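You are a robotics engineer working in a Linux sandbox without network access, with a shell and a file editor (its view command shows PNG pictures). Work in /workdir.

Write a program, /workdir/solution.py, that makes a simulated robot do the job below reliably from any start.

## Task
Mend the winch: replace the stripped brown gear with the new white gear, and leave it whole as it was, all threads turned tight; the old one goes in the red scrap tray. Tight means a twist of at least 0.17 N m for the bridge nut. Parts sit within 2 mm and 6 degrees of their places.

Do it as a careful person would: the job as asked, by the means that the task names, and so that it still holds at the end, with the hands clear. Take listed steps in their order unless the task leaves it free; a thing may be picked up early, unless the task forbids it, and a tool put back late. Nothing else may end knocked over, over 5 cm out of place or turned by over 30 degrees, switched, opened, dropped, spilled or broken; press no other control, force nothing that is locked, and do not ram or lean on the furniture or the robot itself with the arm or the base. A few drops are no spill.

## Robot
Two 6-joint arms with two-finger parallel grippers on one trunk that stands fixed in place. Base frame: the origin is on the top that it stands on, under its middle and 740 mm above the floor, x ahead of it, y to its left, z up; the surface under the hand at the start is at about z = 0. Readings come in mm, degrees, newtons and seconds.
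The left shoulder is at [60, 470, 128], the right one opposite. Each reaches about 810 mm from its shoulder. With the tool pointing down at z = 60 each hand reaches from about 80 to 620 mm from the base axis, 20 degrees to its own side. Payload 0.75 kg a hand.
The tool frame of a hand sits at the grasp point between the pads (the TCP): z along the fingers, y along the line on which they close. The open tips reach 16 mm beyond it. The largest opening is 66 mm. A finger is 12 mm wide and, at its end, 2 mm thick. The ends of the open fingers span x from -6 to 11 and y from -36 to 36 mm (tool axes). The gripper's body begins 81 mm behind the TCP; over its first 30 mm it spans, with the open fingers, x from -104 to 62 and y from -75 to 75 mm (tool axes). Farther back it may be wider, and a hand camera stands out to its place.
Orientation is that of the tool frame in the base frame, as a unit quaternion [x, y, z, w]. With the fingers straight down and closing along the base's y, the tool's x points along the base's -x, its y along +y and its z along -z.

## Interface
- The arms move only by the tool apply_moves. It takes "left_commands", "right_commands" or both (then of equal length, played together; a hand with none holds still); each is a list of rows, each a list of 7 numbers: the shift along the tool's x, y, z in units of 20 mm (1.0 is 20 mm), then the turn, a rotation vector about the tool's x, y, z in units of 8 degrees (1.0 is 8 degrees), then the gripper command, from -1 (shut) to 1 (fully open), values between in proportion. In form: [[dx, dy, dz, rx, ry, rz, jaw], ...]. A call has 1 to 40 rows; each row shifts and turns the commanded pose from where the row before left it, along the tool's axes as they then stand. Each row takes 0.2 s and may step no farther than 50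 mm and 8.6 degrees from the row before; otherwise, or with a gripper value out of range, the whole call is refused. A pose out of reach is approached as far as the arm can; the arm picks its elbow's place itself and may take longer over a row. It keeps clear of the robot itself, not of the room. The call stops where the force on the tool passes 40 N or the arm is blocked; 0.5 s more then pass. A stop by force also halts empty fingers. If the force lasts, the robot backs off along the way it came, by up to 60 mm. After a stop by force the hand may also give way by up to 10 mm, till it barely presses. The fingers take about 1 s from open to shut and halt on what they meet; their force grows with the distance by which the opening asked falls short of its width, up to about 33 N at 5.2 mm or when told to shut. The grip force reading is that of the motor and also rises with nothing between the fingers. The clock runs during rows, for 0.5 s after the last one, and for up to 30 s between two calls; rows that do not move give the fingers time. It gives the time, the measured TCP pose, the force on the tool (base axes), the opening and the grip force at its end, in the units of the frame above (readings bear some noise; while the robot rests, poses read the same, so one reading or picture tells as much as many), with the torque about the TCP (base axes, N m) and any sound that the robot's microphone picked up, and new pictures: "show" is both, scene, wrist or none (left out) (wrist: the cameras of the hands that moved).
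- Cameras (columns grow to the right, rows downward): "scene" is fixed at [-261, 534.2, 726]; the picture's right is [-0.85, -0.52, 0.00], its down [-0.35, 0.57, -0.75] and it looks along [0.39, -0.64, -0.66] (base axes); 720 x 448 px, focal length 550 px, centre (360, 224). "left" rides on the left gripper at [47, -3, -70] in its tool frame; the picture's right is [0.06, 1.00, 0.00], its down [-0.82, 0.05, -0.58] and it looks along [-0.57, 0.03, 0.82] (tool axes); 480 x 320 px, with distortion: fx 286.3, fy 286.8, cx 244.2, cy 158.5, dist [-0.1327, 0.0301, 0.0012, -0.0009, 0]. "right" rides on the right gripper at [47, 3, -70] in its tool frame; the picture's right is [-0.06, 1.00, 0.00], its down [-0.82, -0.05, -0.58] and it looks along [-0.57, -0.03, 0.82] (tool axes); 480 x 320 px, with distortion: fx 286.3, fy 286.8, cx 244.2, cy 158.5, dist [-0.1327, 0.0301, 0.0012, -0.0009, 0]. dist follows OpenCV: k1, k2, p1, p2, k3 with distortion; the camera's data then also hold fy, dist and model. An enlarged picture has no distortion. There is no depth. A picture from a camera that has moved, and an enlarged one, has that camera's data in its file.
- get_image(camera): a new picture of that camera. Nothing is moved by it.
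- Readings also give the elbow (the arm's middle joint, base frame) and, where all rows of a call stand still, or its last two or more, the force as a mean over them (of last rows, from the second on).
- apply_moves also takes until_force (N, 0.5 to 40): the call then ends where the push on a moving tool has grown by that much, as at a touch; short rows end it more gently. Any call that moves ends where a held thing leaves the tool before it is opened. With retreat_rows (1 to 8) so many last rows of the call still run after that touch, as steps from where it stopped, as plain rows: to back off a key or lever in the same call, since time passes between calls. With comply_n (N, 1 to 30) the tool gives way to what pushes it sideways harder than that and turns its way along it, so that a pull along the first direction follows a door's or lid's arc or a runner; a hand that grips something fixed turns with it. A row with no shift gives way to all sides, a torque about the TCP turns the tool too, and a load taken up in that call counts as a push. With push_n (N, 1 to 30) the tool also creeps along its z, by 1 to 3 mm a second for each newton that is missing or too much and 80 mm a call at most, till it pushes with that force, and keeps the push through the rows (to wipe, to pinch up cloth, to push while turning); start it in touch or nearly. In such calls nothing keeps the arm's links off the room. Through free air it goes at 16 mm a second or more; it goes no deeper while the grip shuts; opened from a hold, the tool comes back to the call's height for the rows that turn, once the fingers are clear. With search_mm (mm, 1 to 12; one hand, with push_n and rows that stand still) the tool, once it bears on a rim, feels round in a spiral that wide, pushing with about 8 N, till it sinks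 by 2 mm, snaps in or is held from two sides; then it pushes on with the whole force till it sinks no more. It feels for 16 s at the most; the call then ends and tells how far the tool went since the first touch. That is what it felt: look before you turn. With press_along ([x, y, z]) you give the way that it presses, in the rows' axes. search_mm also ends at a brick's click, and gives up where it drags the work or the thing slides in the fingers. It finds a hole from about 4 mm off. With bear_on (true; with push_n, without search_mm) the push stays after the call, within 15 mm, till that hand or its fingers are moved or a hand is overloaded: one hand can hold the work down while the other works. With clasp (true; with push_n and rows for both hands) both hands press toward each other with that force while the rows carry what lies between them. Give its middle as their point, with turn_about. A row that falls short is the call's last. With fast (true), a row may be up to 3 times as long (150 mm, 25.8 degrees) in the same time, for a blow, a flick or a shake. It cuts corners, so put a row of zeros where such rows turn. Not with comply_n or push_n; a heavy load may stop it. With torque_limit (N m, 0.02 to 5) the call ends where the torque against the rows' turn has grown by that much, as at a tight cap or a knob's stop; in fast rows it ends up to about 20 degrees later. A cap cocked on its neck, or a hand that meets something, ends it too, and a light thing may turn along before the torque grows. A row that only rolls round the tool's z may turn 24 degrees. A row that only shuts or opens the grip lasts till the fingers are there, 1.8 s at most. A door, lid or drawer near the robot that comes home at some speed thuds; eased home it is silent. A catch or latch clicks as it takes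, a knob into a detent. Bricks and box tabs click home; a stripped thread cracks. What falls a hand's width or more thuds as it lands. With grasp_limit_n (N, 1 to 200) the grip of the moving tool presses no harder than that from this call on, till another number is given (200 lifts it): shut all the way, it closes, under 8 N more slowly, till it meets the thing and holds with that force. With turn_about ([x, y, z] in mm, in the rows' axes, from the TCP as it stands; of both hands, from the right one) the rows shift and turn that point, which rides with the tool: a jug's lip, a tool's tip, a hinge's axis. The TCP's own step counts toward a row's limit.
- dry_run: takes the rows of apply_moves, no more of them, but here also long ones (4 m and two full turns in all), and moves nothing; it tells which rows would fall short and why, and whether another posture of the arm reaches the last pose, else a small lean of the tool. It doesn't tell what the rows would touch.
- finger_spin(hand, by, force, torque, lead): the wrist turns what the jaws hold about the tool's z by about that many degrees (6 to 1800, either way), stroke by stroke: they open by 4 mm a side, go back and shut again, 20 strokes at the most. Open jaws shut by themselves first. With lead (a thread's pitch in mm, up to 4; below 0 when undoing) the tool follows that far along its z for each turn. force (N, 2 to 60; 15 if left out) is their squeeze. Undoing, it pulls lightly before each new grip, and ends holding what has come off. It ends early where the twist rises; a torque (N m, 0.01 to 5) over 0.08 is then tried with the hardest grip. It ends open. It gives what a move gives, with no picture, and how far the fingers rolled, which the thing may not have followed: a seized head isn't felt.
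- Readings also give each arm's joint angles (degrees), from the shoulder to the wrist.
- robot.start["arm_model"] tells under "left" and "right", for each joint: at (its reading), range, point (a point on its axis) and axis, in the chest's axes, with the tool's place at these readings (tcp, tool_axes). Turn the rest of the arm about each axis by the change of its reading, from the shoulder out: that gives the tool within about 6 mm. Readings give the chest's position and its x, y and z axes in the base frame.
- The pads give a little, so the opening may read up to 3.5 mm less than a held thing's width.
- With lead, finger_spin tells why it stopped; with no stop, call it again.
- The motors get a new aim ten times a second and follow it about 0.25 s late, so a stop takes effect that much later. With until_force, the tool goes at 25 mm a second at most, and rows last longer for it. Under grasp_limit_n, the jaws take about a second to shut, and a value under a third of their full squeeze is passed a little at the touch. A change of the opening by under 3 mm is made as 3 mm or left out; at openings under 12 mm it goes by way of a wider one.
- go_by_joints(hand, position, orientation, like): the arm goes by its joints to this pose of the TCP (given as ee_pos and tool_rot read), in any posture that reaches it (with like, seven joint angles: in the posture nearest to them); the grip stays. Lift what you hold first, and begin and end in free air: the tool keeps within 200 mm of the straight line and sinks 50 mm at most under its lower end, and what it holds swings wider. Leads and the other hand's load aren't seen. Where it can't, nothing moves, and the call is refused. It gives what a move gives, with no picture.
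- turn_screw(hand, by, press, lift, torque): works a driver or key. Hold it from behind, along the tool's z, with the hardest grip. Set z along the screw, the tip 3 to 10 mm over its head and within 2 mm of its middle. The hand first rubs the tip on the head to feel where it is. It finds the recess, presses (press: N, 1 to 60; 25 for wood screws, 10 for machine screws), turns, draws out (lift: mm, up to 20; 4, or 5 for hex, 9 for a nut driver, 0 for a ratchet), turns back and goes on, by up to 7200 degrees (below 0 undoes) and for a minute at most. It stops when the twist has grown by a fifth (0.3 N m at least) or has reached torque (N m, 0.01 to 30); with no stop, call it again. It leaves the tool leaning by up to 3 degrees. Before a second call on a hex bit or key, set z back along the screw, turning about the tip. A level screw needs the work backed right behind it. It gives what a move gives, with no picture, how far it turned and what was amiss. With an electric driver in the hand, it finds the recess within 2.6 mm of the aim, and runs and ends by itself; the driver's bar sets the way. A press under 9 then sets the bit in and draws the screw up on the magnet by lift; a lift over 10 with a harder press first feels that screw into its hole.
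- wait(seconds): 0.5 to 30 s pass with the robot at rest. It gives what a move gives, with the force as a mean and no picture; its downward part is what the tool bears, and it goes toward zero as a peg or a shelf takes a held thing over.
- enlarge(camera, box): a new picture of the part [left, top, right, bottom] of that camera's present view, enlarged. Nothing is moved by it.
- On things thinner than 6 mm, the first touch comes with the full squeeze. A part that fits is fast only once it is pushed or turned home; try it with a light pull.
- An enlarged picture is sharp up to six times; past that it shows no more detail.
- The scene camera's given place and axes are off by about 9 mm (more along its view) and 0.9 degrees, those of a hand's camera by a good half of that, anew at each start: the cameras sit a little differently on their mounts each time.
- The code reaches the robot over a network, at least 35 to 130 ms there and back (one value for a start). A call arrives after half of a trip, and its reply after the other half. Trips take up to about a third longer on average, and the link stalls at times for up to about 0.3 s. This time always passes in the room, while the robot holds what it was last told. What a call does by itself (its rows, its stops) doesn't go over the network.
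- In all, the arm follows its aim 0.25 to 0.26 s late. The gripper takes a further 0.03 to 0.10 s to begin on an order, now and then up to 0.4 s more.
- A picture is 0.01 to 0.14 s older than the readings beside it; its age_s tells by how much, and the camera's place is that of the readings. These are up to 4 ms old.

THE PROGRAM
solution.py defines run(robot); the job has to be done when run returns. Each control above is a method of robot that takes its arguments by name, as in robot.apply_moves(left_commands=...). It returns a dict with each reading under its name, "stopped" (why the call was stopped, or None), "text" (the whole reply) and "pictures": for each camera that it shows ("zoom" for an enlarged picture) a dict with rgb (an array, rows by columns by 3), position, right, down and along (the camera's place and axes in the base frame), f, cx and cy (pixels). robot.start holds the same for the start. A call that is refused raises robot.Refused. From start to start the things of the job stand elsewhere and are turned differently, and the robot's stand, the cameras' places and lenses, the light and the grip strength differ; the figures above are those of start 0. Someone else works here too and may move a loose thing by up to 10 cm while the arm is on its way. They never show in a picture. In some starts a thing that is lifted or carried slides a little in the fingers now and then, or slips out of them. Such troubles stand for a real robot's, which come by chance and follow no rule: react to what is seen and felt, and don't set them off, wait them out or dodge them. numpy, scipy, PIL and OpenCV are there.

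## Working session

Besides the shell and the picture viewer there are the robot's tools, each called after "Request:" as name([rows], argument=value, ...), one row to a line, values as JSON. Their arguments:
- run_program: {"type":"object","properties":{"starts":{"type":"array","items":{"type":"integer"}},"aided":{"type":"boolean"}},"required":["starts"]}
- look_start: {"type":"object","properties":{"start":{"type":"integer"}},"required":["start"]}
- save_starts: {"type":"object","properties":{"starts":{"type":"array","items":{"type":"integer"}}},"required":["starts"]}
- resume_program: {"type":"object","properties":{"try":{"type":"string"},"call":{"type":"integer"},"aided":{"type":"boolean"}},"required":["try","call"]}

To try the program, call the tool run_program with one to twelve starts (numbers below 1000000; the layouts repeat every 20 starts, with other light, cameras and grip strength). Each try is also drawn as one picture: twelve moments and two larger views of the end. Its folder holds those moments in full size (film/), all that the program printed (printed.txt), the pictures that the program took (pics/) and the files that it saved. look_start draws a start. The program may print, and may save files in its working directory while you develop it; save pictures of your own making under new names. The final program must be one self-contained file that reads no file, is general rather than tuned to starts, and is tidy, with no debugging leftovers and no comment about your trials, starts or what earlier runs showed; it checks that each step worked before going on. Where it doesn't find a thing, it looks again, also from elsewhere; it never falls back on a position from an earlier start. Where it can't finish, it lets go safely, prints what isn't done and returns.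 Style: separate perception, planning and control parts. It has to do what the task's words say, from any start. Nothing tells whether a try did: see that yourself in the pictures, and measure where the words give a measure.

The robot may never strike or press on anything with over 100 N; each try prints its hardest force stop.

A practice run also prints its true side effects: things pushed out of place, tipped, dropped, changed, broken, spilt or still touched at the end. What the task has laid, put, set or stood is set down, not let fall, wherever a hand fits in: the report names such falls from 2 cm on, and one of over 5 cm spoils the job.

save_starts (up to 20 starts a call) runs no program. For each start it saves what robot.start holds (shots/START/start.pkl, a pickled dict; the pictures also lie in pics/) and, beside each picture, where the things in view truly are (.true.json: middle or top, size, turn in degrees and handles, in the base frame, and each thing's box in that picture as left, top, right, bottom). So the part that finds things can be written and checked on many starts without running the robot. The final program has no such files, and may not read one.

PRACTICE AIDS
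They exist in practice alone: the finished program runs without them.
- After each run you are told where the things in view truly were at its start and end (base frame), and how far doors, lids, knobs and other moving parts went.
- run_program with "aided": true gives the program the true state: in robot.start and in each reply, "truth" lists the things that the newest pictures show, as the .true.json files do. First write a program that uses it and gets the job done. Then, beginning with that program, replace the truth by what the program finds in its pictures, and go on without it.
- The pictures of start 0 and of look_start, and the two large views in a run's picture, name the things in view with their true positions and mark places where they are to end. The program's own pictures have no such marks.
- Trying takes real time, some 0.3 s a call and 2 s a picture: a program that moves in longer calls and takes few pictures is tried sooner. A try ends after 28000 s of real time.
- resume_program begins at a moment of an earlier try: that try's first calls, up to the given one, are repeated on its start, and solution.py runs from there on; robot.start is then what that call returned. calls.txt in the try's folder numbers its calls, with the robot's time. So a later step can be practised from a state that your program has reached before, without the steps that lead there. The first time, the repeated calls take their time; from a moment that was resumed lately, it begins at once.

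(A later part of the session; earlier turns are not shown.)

```bash
cd /workdir; cat src/70_arm.py; cat dev/build.sh dev/hooks.py dev/t_survey.py dev/lib.py dev/show.py
```

```text
# ============================================================================
# Control: one arm, from its joints to moves of its tool
# ============================================================================

def damped_solve(jacobian, twist):
    """The change of the joints that gives the tool this twist."""
    weights = np.array([1, 1, 1, 3, 3, 3])
    jacobian = jacobian * weights[:, None]
    return np.linalg.solve(jacobian.T @ jacobian + 0.01 * np.eye(6), jacobian.T @ (twist * weights))


def spaced(start, aims):
    """The poses, with more in between wherever a step would be too long for one row."""
    result = []
    for aim in aims:
        twist = twist_between(start, aim)
        count = int(max(np.linalg.norm(twist[:3]) / 48, np.linalg.norm(twist[3:]) / 8.3)) + 1
        result += [twisted(start, twist * (k + 1) / count) for k in range(count)]
        start = aim
    return result


class Kinematics:
    """Forward and inverse kinematics of an arm, in the poses that its motors read."""

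    JOINTS = [0, 1, 3, 4, 5, 6]

    def __init__(self, model, chest):
        self.rest = np.array(model["at"])[self.JOINTS]
        self.limits = np.array(model["range"])[self.JOINTS]
        self.points = np.array(model["point"])[self.JOINTS] + chest
        self.axes = unit(np.array(model["axis"])[self.JOINTS])
        self.tool = pose(np.array(model["tcp"]) + chest, Rotation.from_matrix(np.array(model["tool_axes"]).T).as_matrix())
        self.shoulder = self.points[1]

    def forward(self, joints):
        """The tool's pose, and the twist that one degree of each joint gives it."""
        chain, points, axes = np.eye(4), [], []
        for point, axis, rotation in zip(self.points, self.axes, turn(self.axes * (joints - self.rest)[:, None])):
            points.append(carry(chain, point))
            axes.append(chain[:3, :3] @ axis)
            chain = chain @ pose(point - rotation @ point, rotation)
        tool = chain @ self.tool
        return tool, np.hstack([np.radians(np.cross(axes, tool[:3, 3] - np.array(points))), axes]).T

    def solve(self, target, joints):
        """Joint angles near the given ones that bring the tool nearest to target, and the miss in mm."""
        for _ in range(25):
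            tool, jacobian = self.forward(joints)
            miss = twist_between(tool, target)
            if np.linalg.norm(miss) < 0.05:
                break
            step = damped_solve(jacobian, miss)
            joints = np.clip(joints + step * min(1, 20 / np.abs(step).max()), *self.limits.T)
        return joints, float(np.linalg.norm(miss))


class ReadingError:
    """Learns the twist from the tool's pose as read to its true pose, as a Gaussian process.

    It is the sum of joint offsets, a twist that is fixed in the room, one that is fixed in the tool,
    and local parts that fade over a distance.
    """

    JOINTS = np.array([1.2, 0.7, 0.7, 0.7, 0.7, 0.7])
    ROOM = np.diag([10, 10, 7, 2.5, 2.5, 4])
    TOOL = np.array([0.8, 0.8, 0.5, 0.4, 0.4, 0.1])
    LOCAL = ((200, np.diag([1.5, 1.5, 1.5, 0.4, 0.4, 0.4]) ** 2), (30, np.diag([0.5, 0.5, 0.5, 0.1, 0.1, 0.15]) ** 2))
    FLOOR = np.diag([0.2, 0.2, 0.25, 0.2, 0.2, 0.1]) ** 2

    def __init__(self):
        self.readings, self.bases = np.zeros((0, 4, 4)), np.zeros((0, 6, 18))
        self.twists, self.weights, self.gram = np.zeros(0), np.zeros(0), np.zeros((0, 0))

    def basis(self, reading, jacobian):
        return np.hstack([jacobian * self.JOINTS, self.ROOM, np.kron(np.eye(2), reading[:3, :3]) * self.TOOL])

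    def kernel(self, reading, jacobian):
        """The covariance of the twist at this reading with those that were seen, and with itself."""
        basis = self.basis(reading, jacobian)
        change = np.concatenate([self.readings, [reading]]) - reading
        gaps = np.hypot(np.linalg.norm(change[:, :3, 3], axis=1), 50 * np.linalg.norm(change[:, :3, :3], axis=(1, 2)))
        blocks = basis @ np.concatenate([self.bases, [basis]]).transpose(0, 2, 1)
        for length, size in self.LOCAL:
            blocks = blocks + np.exp(-gaps / length)[:, None, None] * size
        return blocks[:-1].transpose(1, 0, 2).reshape(6, -1), blocks[-1]

    def twist(self, reading, jacobian):
        return self.kernel(reading, jacobian)[0] @ self.weights

    def spread(self, reading, jacobian):
        across, own = self.kernel(reading, jacobian)
        return np.sqrt(np.diag(own - across @ np.linalg.solve(self.gram, across.T)))

    def learn(self, reading, jacobian, tool, covariance):
        across, own = self.kernel(reading, jacobian)
        self.gram = np.block([[self.gram, across.T], [across, own + 2 * covariance + self.FLOOR]])
        self.readings = np.concatenate([self.readings, [reading]])
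        self.bases = np.concatenate([self.bases, [self.basis(reading, jacobian)]])
        self.twists = np.r_[self.twists, twist_between(reading, tool)]
        self.weights = np.linalg.solve(self.gram, self.twists)


class Setback(Exception):
    """A step did not work, and may be tried again."""


class Slipped(Setback):
    """The part has left the fingers."""


class Arm:
    """One arm. Targets and the tool's pose are true poses, as far as they are known.

    Friction lets each joint trail its command by BAND, and its load lets it sag. The command leads by both.
    """

    OPEN = 66.0
    BAND = np.array([0.3, 0.45, 0.4, 0.18, 0.2, 0.28])
    RUN_UP = 1.0

    def __init__(self, robot, side):
        self.robot, self.side = robot, side
        self.kinematics = Kinematics(robot.start["arm_model"][side], np.array(robot.start["chest position"]))
        self.error, self.held, self.table_tone = ReadingError(), None, None
        self.take(robot.start)
        self.aim, self.jaw = self.reading, 1.0
        self.sag, self.lead = np.zeros(6), np.zeros(6)
        self.mount = inverse(camera_pose(robot.start["pictures"][side])) @ self.reading

    def take(self, reply):
        """Keep the readings of a reply."""
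        name = self.side + "_"
        self.reply, self.stopped = reply, reply.get("stopped")
        self.reading = pose(reply[name + "ee_pos"], Rotation.from_quat(reply[name + "tool_rot"]).as_matrix())
        self.joints = np.array(reply[name + "joint angles"])[Kinematics.JOINTS]
        self.jacobian = self.kinematics.forward(self.joints)[1]
        self.force, self.moment = np.array(reply[name + "force"]), np.array(reply[name + "moment"])
        self.opening = reply[name + "gripper_width"]

    @property
    def tool(self):
        return twisted(self.reading, self.error.twist(self.reading, self.jacobian))

    @property
    def camera(self):
        return self.tool @ inverse(self.mount)

    def heading(self, position):
        """The direction from the shoulder to a place."""
        offset = position - self.kinematics.shoulder
        return float(np.degrees(np.arctan2(offset[1], offset[0])))

    def reading_for(self, target):
        """The reading at which the tool is truly at target, and the arm's Jacobian there."""
        reading, joints = target, self.joints.copy()
        joints[0] = self.heading(target[:3, 3])
        joints[5] = wrapped(joints[0] - look_of(target))
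        for _ in range(2):
            joints = self.kinematics.solve(reading, joints)[0]
            jacobian = self.kinematics.forward(joints)[1]
            reading = twisted(target, -self.error.twist(reading, jacobian))
        return reading, jacobian

    def stretch(self, target):
        """The distance from shoulder to wrist with the tool at target."""
        wrist = carry(inverse(self.kinematics.tool), self.kinematics.points[4])
        return float(np.linalg.norm(carry(self.reading_for(target)[0], wrist) - self.kinematics.shoulder))

    def send(self, aims, rest=1, **options):
        """Command these poses, one a row. Tells whether the arm got to the end."""
        rows = []
        for aim in aims:
            change, self.aim = inverse(self.aim) @ aim, aim
            rows.append([*map(float, change[:3, 3] / 20), *map(float, turn_of(change[:3, :3]) / 8), self.jaw])
        rows += [[0.0] * 6 + [self.jaw]] * rest
        arrived = True
        while rows and arrived:
            batch, rows = rows[:40], rows[40:]
            wanted = {key: value for key, value in options.items() if key != "show" or not rows}
            self.take(self.robot.apply_moves(**{self.side + "_commands": batch}, **wanted))
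            arrived = not self.stopped and "out of reach" not in self.reply["text"]
        if not arrived:
            self.aim, self.lead = self.reading, np.zeros(6)
        if self.held and self.opening < self.held.width - 9:
            raise Slipped(f"the {self.held.name} slipped out of the fingers")
        return arrived

    def follow(self, legs, free=True, **options):
        """Go along straight legs, each a reading and the mm a row. Free moves teach the joints' sag."""
        here, joints, aims, run = self.reading, self.joints, [], np.zeros(6)
        for goal, step in legs:
            twist = twist_between(here, goal)
            count = int(max(np.linalg.norm(twist[:3]) / step, np.linalg.norm(twist[3:]) / min(6, step))) + 1
            for _ in range(count):
                here = twisted(here, twist / count)
                jacobian = self.kinematics.forward(joints)[1]
                change = damped_solve(jacobian, twist / count)
                joints, run = joints + change, np.where(run * change > 0, run, 0) + change
                self.lead = np.clip(0.7 * self.lead + change / 0.08, -1, 1)
                aims.append(twisted(here, jacobian @ (self.BAND * self.lead - self.sag)))
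        arrived = self.send(spaced(self.aim, aims), **options)
        if arrived and free:
            miss = damped_solve(self.jacobian, twist_between(here, self.reading))
            self.sag += np.where(np.abs(run) > 0.6, 0.75, 0.4) * np.clip(miss, -1.5, 1.5)
        return arrived

    def glide(self, *targets, step=35, **options):
        return self.follow([(self.reading_for(target)[0], step) for target in targets], **options)

    def settle(self, target, **options):
        """Come down on target with a run-up in every joint, as small steps would stick and jump."""
        reading, jacobian = self.reading_for(target)
        rise = damped_solve(jacobian, np.r_[8 * EZ, np.zeros(3)])
        run_up = np.where(rise < -0.1, -1, 1) * np.maximum(np.abs(rise), self.RUN_UP)
        return self.follow([(twisted(reading, jacobian @ run_up), 30), (reading, 6)], **options)

    def relax(self, **options):
        """Let the command lie where the tool is, so that it presses on nothing."""
        self.lead = np.zeros(6)
        return self.follow([(self.reading, 10)], free=False, **options)

    def set_jaws(self, opening, **options):
        self.jaw = float(np.clip(2 * opening / self.OPEN - 1, -1, 1))
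        self.send([], rest=2, **options)

    def roll(self, angle, step=22.0, **options):
        """Turn the wrist alone, counterclockwise as seen from above. Gives how far it went."""
        count, before = int(abs(angle) / step) + 1, self.joints[5]
        self.send([self.aim @ upright((0, 0, 0), -angle * (k + 1) / count) for k in range(count)], **options)
        return before - self.joints[5]

    def picture(self):
        """The present picture of the hand's camera."""
        data = (self.reply.get("pictures") or {}).get(self.side)
        if data is None:
            data = self.robot.get_image(camera=self.side)["pictures"][self.side]
        picture = Picture(data)
        picture.cover([carry(self.mount, lump) for lump in finger_bulk(self.opening)])
        return picture
#!/bin/bash
# usage: build.sh [tail.py ...]
cd /workdir; cat src/[0-9]*.py "$@" > solution.py; python3 -m py_compile solution.py && wc -l solution.py


# ---------------------------------------------------------------- development hooks
import pickle, time as _time
np.set_printoptions(precision=1, suppress=True, linewidth=220)
_LOG = open("log.txt", "w"); _N = [0]; _T0 = _time.time()
def log(*a):
    print(*a, file=_LOG, flush=True)
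_take = Arm.take
def _logged_take(self, reply):
    _take(self, reply)
    if hasattr(self, "aim"):
        log(f"  [{reply['time_s']:.0f}] {self.side[0]} tool", self.tool[:3, 3], "tilt", turn_of(self.tool[:3, :3] @ fingers_down([0,0,0], yaw_of(self.tool) + 180)[:3, :3].T)[:2],
            f"yaw {wrapped(yaw_of(self.tool) + 180):.1f} lag", twist_between(self.aim, self.reading), "F", self.force, "M", np.array2string(self.moment, precision=2), "w", self.opening, reply[self.side + "_grip_force"], reply.get("stopped") or "",
            *[l for l in reply["text"].split("\n") if not l.startswith(("time_s", "left_", "right_", "chest", "right joints", "left joints"))])
Arm.take = _logged_take
_fit = Fit.__init__
_FITS = open("fits.pkl", "wb")
def _logged_fit(self, picture, solids, guess, pivot, sigma, others=(), **k):
    _fit(self, picture, solids, guess, pivot, sigma, others, **k)
    import sys
    who = sys._getframe(1).f_code.co_name
    if not hasattr(picture, "n"):
        picture.n = _N[0] = _N[0] + 1
        pickle.dump(dict(kind="pic", n=picture.n, rgb=picture.rgb.astype(np.uint8), focal=picture.focal, centre=picture.centre, dist=picture.distortion, covered=np.packbits(picture.covered)), _FITS)
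    pickle.dump(dict(kind="fit", n=picture.n, who=who, guess=guess, pivot=pivot, sigma=self.sigma, frame=self.frame, support=self.support, pixels=self.outline.pixels, weight=getattr(self, "weight", None), others=[f for _, f in others], state=_STATE()), _FITS); _FITS.flush()
    log(f"    fit#{picture.n} {who} n={self.count} sup={self.support:.2f}", self.twist, "sd", np.array2string(np.sqrt(np.diag(self.covariance)), precision=2))
Fit.__init__ = _logged_fit
_JOB = []
def _STATE():
    if not _JOB: return None
    j = _JOB[0]
    return dict(parts={n: (p.frame, p.fitted, p.in_hand) for n, p in j.world.parts.items()}, winch=j.world.winch,
                arms={a.side: (a.tool, a.mount, a.reading, a.joints, a.opening, a.held and a.held.name) for a in j.arms})
def run(robot):
    w=World();L,R=[Arm(robot,s) for s in('left','right')];out=[]
    for a in (L,R): w.calibrate(a,a.picture())
    order=sorted(((L,1),(R,-1)),key=lambda t:t[1]*t[0].tool[1,3])
    for a,sg in order: a.glide(fingers_down([230,sg*400,320],0),fingers_down([230,sg*400,320],-90*sg))
    for a,sg in ((R,-1),(L,1)):
        for y in (400,260,120):
            a.glide(fingers_down([230,sg*y,320],-90*sg),show='wrist')
            out.append(dict(side=a.side,data=a.reply['pictures'][a.side],camera=a.camera,mount=a.mount,opening=a.opening,truth=robot.start['truth']+a.reply.get('truth',[]),reading=a.reading))
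        a.glide(fingers_down([230,sg*400,320],-90*sg))
    pickle.dump(out,open('survey.pkl','wb'))
    a=R;T=fingers_down([200,-300,150],80);a.glide(T)
    for k in range(4):
        a.settle(T);log('miss',twist_between(T,a.tool))
    for dz in (-10,-20,-30,-20,-10,0,20,0):
        a.glide(shifted(T,[0,0,dz]),step=3);log('miss',dz,twist_between(shifted(T,[0,0,dz]),a.tool))
import glob,pickle,sys,os
src=''.join(open(f).read() for f in sorted(glob.glob('/workdir/src/[0-8]*.py')))
exec(compile(src,'/workdir/src/all','exec'),globals())
from mont import mont
np.set_printoptions(precision=2,suppress=True,linewidth=200)
def draw(pic,outs,z=1,cols=((255,0,255),(0,255,255),(0,255,0),(255,128,0))):
    im=cv2.resize(pic.rgb.astype(np.uint8),None,fx=z,fy=z,interpolation=cv2.INTER_CUBIC)
    cov=cv2.resize(pic.covered,None,fx=z,fy=z,interpolation=cv2.INTER_NEAREST)
    cs,_=cv2.findContours(cov,cv2.RETR_LIST,cv2.CHAIN_APPROX_NONE);cv2.drawContours(im,cs,-1,(90,90,200),1)
    for k,o in enumerate(outs):
        for p in (o.pixels if hasattr(o,'pixels') else o):
            q=(p+.5)*z-.5
            cv2.circle(im,(int(round(q[0]*8)),int(round(q[1]*8))),6,cols[k%len(cols)],-1,cv2.LINE_AA,3)
    return im
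import sys,glob;sys.path.insert(0,'/workdir/dev')
from mont import *
run=glob.glob(f'/workdir/runs/{sys.argv[1]}*')[0]
I=[]
for n in sys.argv[2:]:
    f=sorted(glob.glob(f'{run}/pics/{int(n):03d}_*.png'))[-1]
    im=cv2.imread(f)
    if im.shape[1]!=480: im=cv2.resize(im,(480,int(im.shape[0]*480/im.shape[1])),interpolation=cv2.INTER_AREA)
    cv2.putText(im,n,(4,16),0,.55,(255,0,255),2);I.append(im)
mont(I,'/workdir/pics/m.png',3,rgb=False)
```

```bash
cd /workdir; cat dev/t_dis.py; cat dev/sv1.py; cat dev/fits.py dev/mont.py; ls runs
```

```text
class Job: pass
def run(robot):
    Tr={x['name']:x for x in robot.start['truth']}
    j=Job();j.world=w=World();j.arms=L,R=[Arm(robot,s) for s in('left','right')]
    c=np.array(Tr['bearing bridge']['centre'])*[1,1,0]
    w.winch=pose(c)
    for p in w.parts.values():
        p.fitted=p.name!='white gear';p.frame=w.seat(p)
    _JOB.append(j)
    rest={}
    for a,sg in((L,1),(R,-1)):
        w.calibrate(a,a.picture())
        rest[a]=fingers_down([300,sg*470,240],0)
        a.glide(rest[a])
    def above(a,p,yaw,z): return fingers_down([*p[:2],z],yaw)
    def look(a):
        pic=a.picture()
        if a.held: w.sight_held(a,pic)
        w.sight_winch(a,pic)
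    def align(a,T,tol=.8):
        for i in range(5):
            a.settle(T,show='wrist');look(a)
            m=twist_between(a.tool,T);log('   miss',m)
            if np.linalg.norm(m[:2])<tol and np.linalg.norm(m[3:5])<.6:return
    def grab(a,p,yaw):
        log('== grab',p.name)
        f=w.seat(p)[:3,3];z=f[2]+p.tips+16
        a.jaw=2*(p.width+22)/66-1
        a.glide(above(a,f,yaw,170))
        align(a,above(a,f,yaw,max(f[2]+p.height+16+8,z+12)))
        a.nudge([0,0,z-a.tool[2,3]],step=4,until_force=10,show='wrist');look(a)
        a.set_jaws(0,show='wrist');look(a)
    def got(a,p):
        p.in_hand=inverse(a.tool)@w.seat(p);p.fitted=False;a.held=p
    def lift(a,p):
        a.nudge([0,0,p.clear-p.seat[2,3]+15],step=4,show='wrist');look(a)
        a.picture([150,30,340,170])
        log('in hand',p.in_hand[:3,3],turn_of(p.in_hand[:3,:3]))
    def park(a,p,xy,yaw):
        log('== park',p.name)
        a.glide(above(a,a.tool[:3,3],yaw_of(a.tool)+180,165),above(a,xy,yaw,170),above(a,xy,yaw,p.tips+16+25))
        a.nudge([0,0,-35],step=2,until_force=5)
        a.play([],rest=2)
        a.set_jaws(p.width+20,show='wrist');a.held=None
        a.nudge([0,0,50],step=10,show='wrist');a.picture([120,0,360,160])
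        a.glide(above(a,xy,yaw,170))
    def shots(a):
        for dy,z,yaw in((-100,170,80),(-40,150,0)):
            a.glide(above(a,c+[-20*(yaw==0),dy,0],yaw,z),show='wrist');look(a);a.picture([110,0,370,173])
        d=np.array(c+[0,0,55])-sc['position'];z=d@sc['along'];u=sc['cx']+sc['f']*(d@sc['right'])/z;v=sc['cy']+sc['f']*(d@sc['down'])/z;s=sc['f']/z*110
        a.glide(above(a,c+[0,-250,0],45,190))
        robot.enlarge(camera='scene',box=[int(u-s),int(v-s*.62),int(u+s),int(v+s*.62)])
    sc=robot.start['pictures']['scene']
    P=w.parts
    R.glide(above(R,c+[0,-130,0],80,200),show='wrist');look(R)
    p=P['drum'];grab(R,p,80);got(R,p);lift(R,p);park(R,p,c+[-60,-180,0],80)
    def tr(n,a=R):
        d=robot.get_image(camera=a.side);log('   TRUTH',[(t['centre'],t['yaw'],t['tilt']) for t in d.get('truth',[]) if n in t['name']])
    def undo(a,p,yaw):
        grab(a,p,yaw)
        for k in range(20):
            a.roll(240)
            if k>6:
                z=a.tool[2,3];aim=a.aim
                a.play([(shifted(aim,[0,0,14]),5)]);log('   stroke',k,'rise',a.tool[2,3]-z)
                if a.tool[2,3]-z>2:break
                a.play([(aim,5)])
            a.aim=shifted(a.aim,[0,0,.67])
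            a.set_jaws(34);a.roll(-240);a.set_jaws(0)
        tr('nut',a)
        p.in_hand=inverse(a.tool)@w.seat(p)@pose([0,0,a.tool[2,3]-100]);p.fitted=False;a.held=p
        a.nudge([0,0,20],step=4);a.roll(-120,show='wrist');look(a);a.picture([150,30,340,170]);tr('nut',a)
    p=P['far nut'];undo(R,p,-120);park(R,p,c+[0,-190,0],0)
    R.glide(rest[R])
    L.glide(above(L,c+[0,150,0],-60,200),show='wrist');look(L)
    p=P['near nut'];undo(L,p,-170);park(L,p,c+[-90,150,0],-50)
    L.glide(rest[L])
    shots(R)
    p=P['bridge'];grab(R,p,90);got(R,p);lift(R,p);park(R,p,c+[80,-330,0],90)
    shots(R)
    p=P['red gear'];grab(R,p,90);got(R,p);lift(R,p);park(R,p,c+[-60,-270,0],90)
    shots(R)
    p=P['green gear'];grab(R,p,90);got(R,p);lift(R,p);park(R,p,c+[10,-270,0],90)
    R.glide(rest[R])
    p=P['brown gear'];grab(L,p,-90);got(L,p);lift(L,p);park(L,p,np.array(Tr['red scrap tray']['centre']),-90)
    L.glide(rest[L])
    shots(R)
    for dy in (-86,-40,0):
        R.glide(above(R,c+[20,dy,0],0,115),show='wrist');look(R);R.picture([150,30,340,170])
    R.glide(above(R,c+[0,-200,0],45,190))
import sys,time;sys.path.insert(0,'/workdir/dev')
from lib import *
class FakeArm(Arm):
    def __init__(s,st,side):
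        class Rb:start=st
        Arm.__init__(s,Rb,side)
    def picture(s):
        p=Picture(s.data);p.cover([carry(s.mount,l) for l in finger_bulk(s.opening)]);return p
I=[]
for n in (0,1,4,5,6,8,9,10):
    st=pickle.load(open(f'shots/{n}/start.pkl','rb'));A={k:FakeArm(st,k) for k in('left','right')};V=[];t0=time.time()
    for v in pickle.load(open(f'runs/015_start{n}/survey.pkl','rb')):
        a=A[v['side']];a.data,a.mount,a.opening,a.reading=v['data'],v['mount'],v['opening'],v['reading'];a.jacobian=a.reading_for(a.reading)[1];V.append(View(a))
        T={x['name']:x for x in v['truth'] if 'centre' in x}|(T if V[1:] else {})
    for a in A.values():a.table_tone=table_tone([v.picture for v in V if v.arm is a])
    w=World([a.kinematics.shoulder for a in A.values()])
    ok=w.find_winch(V);tr=w.find_tray(V);w.map_table(V);g=w.likely_places(V,w.parts['white gear'])
    e=lambda f,k:(f[:2,3]-T[k]['centre'][:2]).round(0)
    print(n,ok,[len(a.error.readings) for a in A.values()],e(w.winch,'bearing bridge'),round(yaw_of(w.winch),1),'tray',e(w.tray,'red scrap tray'),round(wrapped(yaw_of(w.tray)+90-T['red scrap tray']['yaw'],180)),'white',[e(f,'white gear') for f in g],f'{time.time()-t0:.0f}s')
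    w.parts['white gear'].frame=g[0];arms=list(A.values());o=[]
    for k in('drum','far nut','near nut','bridge','red gear','green gear','brown gear'):
        p=w.parts[k];a=arms_for(arms,p.frame[:3,3]);p.fitted=False
        if k=='brown gear':
            if arms_for(arms,p.frame[:3,3],w.tray[:3,3]):continue
            p.frame=resting_place(w,arms,p,p.frame[:3,3])
        else:p.frame=resting_place(w,a[:1],p,p.frame[:3,3])
        o.append(f"{k[:5]}:{a[0].side[0]}{stretch_at(a[0],w.seat(p)[:3,3]):.0f}"+(f"{np.diff(stroke_for(w,a[0],p))}" if p.threaded else ''))
    print('   ',*o,f'{time.time()-t0:.0f}s')
    im=np.dstack([w.bare*200,w.bare*200,np.where(w.tall_gap<0,150,w.bare*200)]).astype(np.uint8)
    im[w.base_gap(CELLS)<0]=(0,120,255);im[gap_to(CELLS,w.tray,*TRAY)<0]=(255,0,0)
    for p in w.parts.values():
        if p.name!='brown gear' or w.base_gap(p.frame[:3,3])>0:im[gap_to(CELLS,p.frame,p.length,p.breadth)<0]=np.array(p.solids[0].colour)*(.6 if p.name=='bridge' else 1.2 if p.name=='white gear' else 1)
    I.append(im[::-1,::-1])
mont(I,'pics/m.png',4)
import pickle,glob,json,cv2,numpy as np
def load(run):
    run=glob.glob(f'/workdir/runs/{run}*')[0];P={};F=[]
    with open(run+'/fits.pkl','rb') as f:
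        while 1:
            try:d=pickle.load(f)
            except EOFError:break
            if d['kind']=='pic':P[d['n']]=d
            else:F.append(d)
    return run,P,F
def picture(Picture,d):
    p=Picture(dict(rgb=d['rgb'],f=d['focal'][0],fy=d['focal'][1],cx=d['centre'][0]+.5,cy=d['centre'][1]+.5,dist=d['dist']))
    p.covered=np.unpackbits(d['covered'])[:p.covered.size].reshape(p.covered.shape).copy();return p
def filepic(Picture,run,n):
    f=sorted(glob.glob(f'{run}/pics/{n:03d}_*.png'))[-1];d=json.load(open(f[:-4]+'.json'));d['rgb']=cv2.imread(f)[:,:,::-1];return d
import cv2,numpy as np
def mont(I,path,cols=3,w=None,rgb=True):
    H=max(i.shape[0] for i in I);W=max(i.shape[1] for i in I)
    J=[]
    for i in I:
        k=np.zeros((H,W,3),np.uint8);k[:i.shape[0],:i.shape[1]]=i;J.append(k)
    while len(J)%cols:J.append(J[0]*0)
    m=np.vstack([np.hstack(J[k:k+cols]) for k in range(0,len(J),cols)])
    if w and m.shape[1]!=w: m=cv2.resize(m,None,fx=w/m.shape[1],fy=w/m.shape[1],interpolation=cv2.INTER_AREA)
    cv2.imwrite(path,m[:,:,::-1] if rgb else m)
002_start1
003_start11
003_start19
004_start11
004_start19
005_start11
006_start11
006_start16
006_start19
006_start4
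006_start7
007_start1
007_start11
007_start16
008_start3
008_start5
009_start19
010_start19
011_start19
012_start39
012_start59
013_start19
013_start59
014_start19
015_start0
015_start1
015_start10
015_start4
015_start5
015_start6
015_start8
015_start9
```

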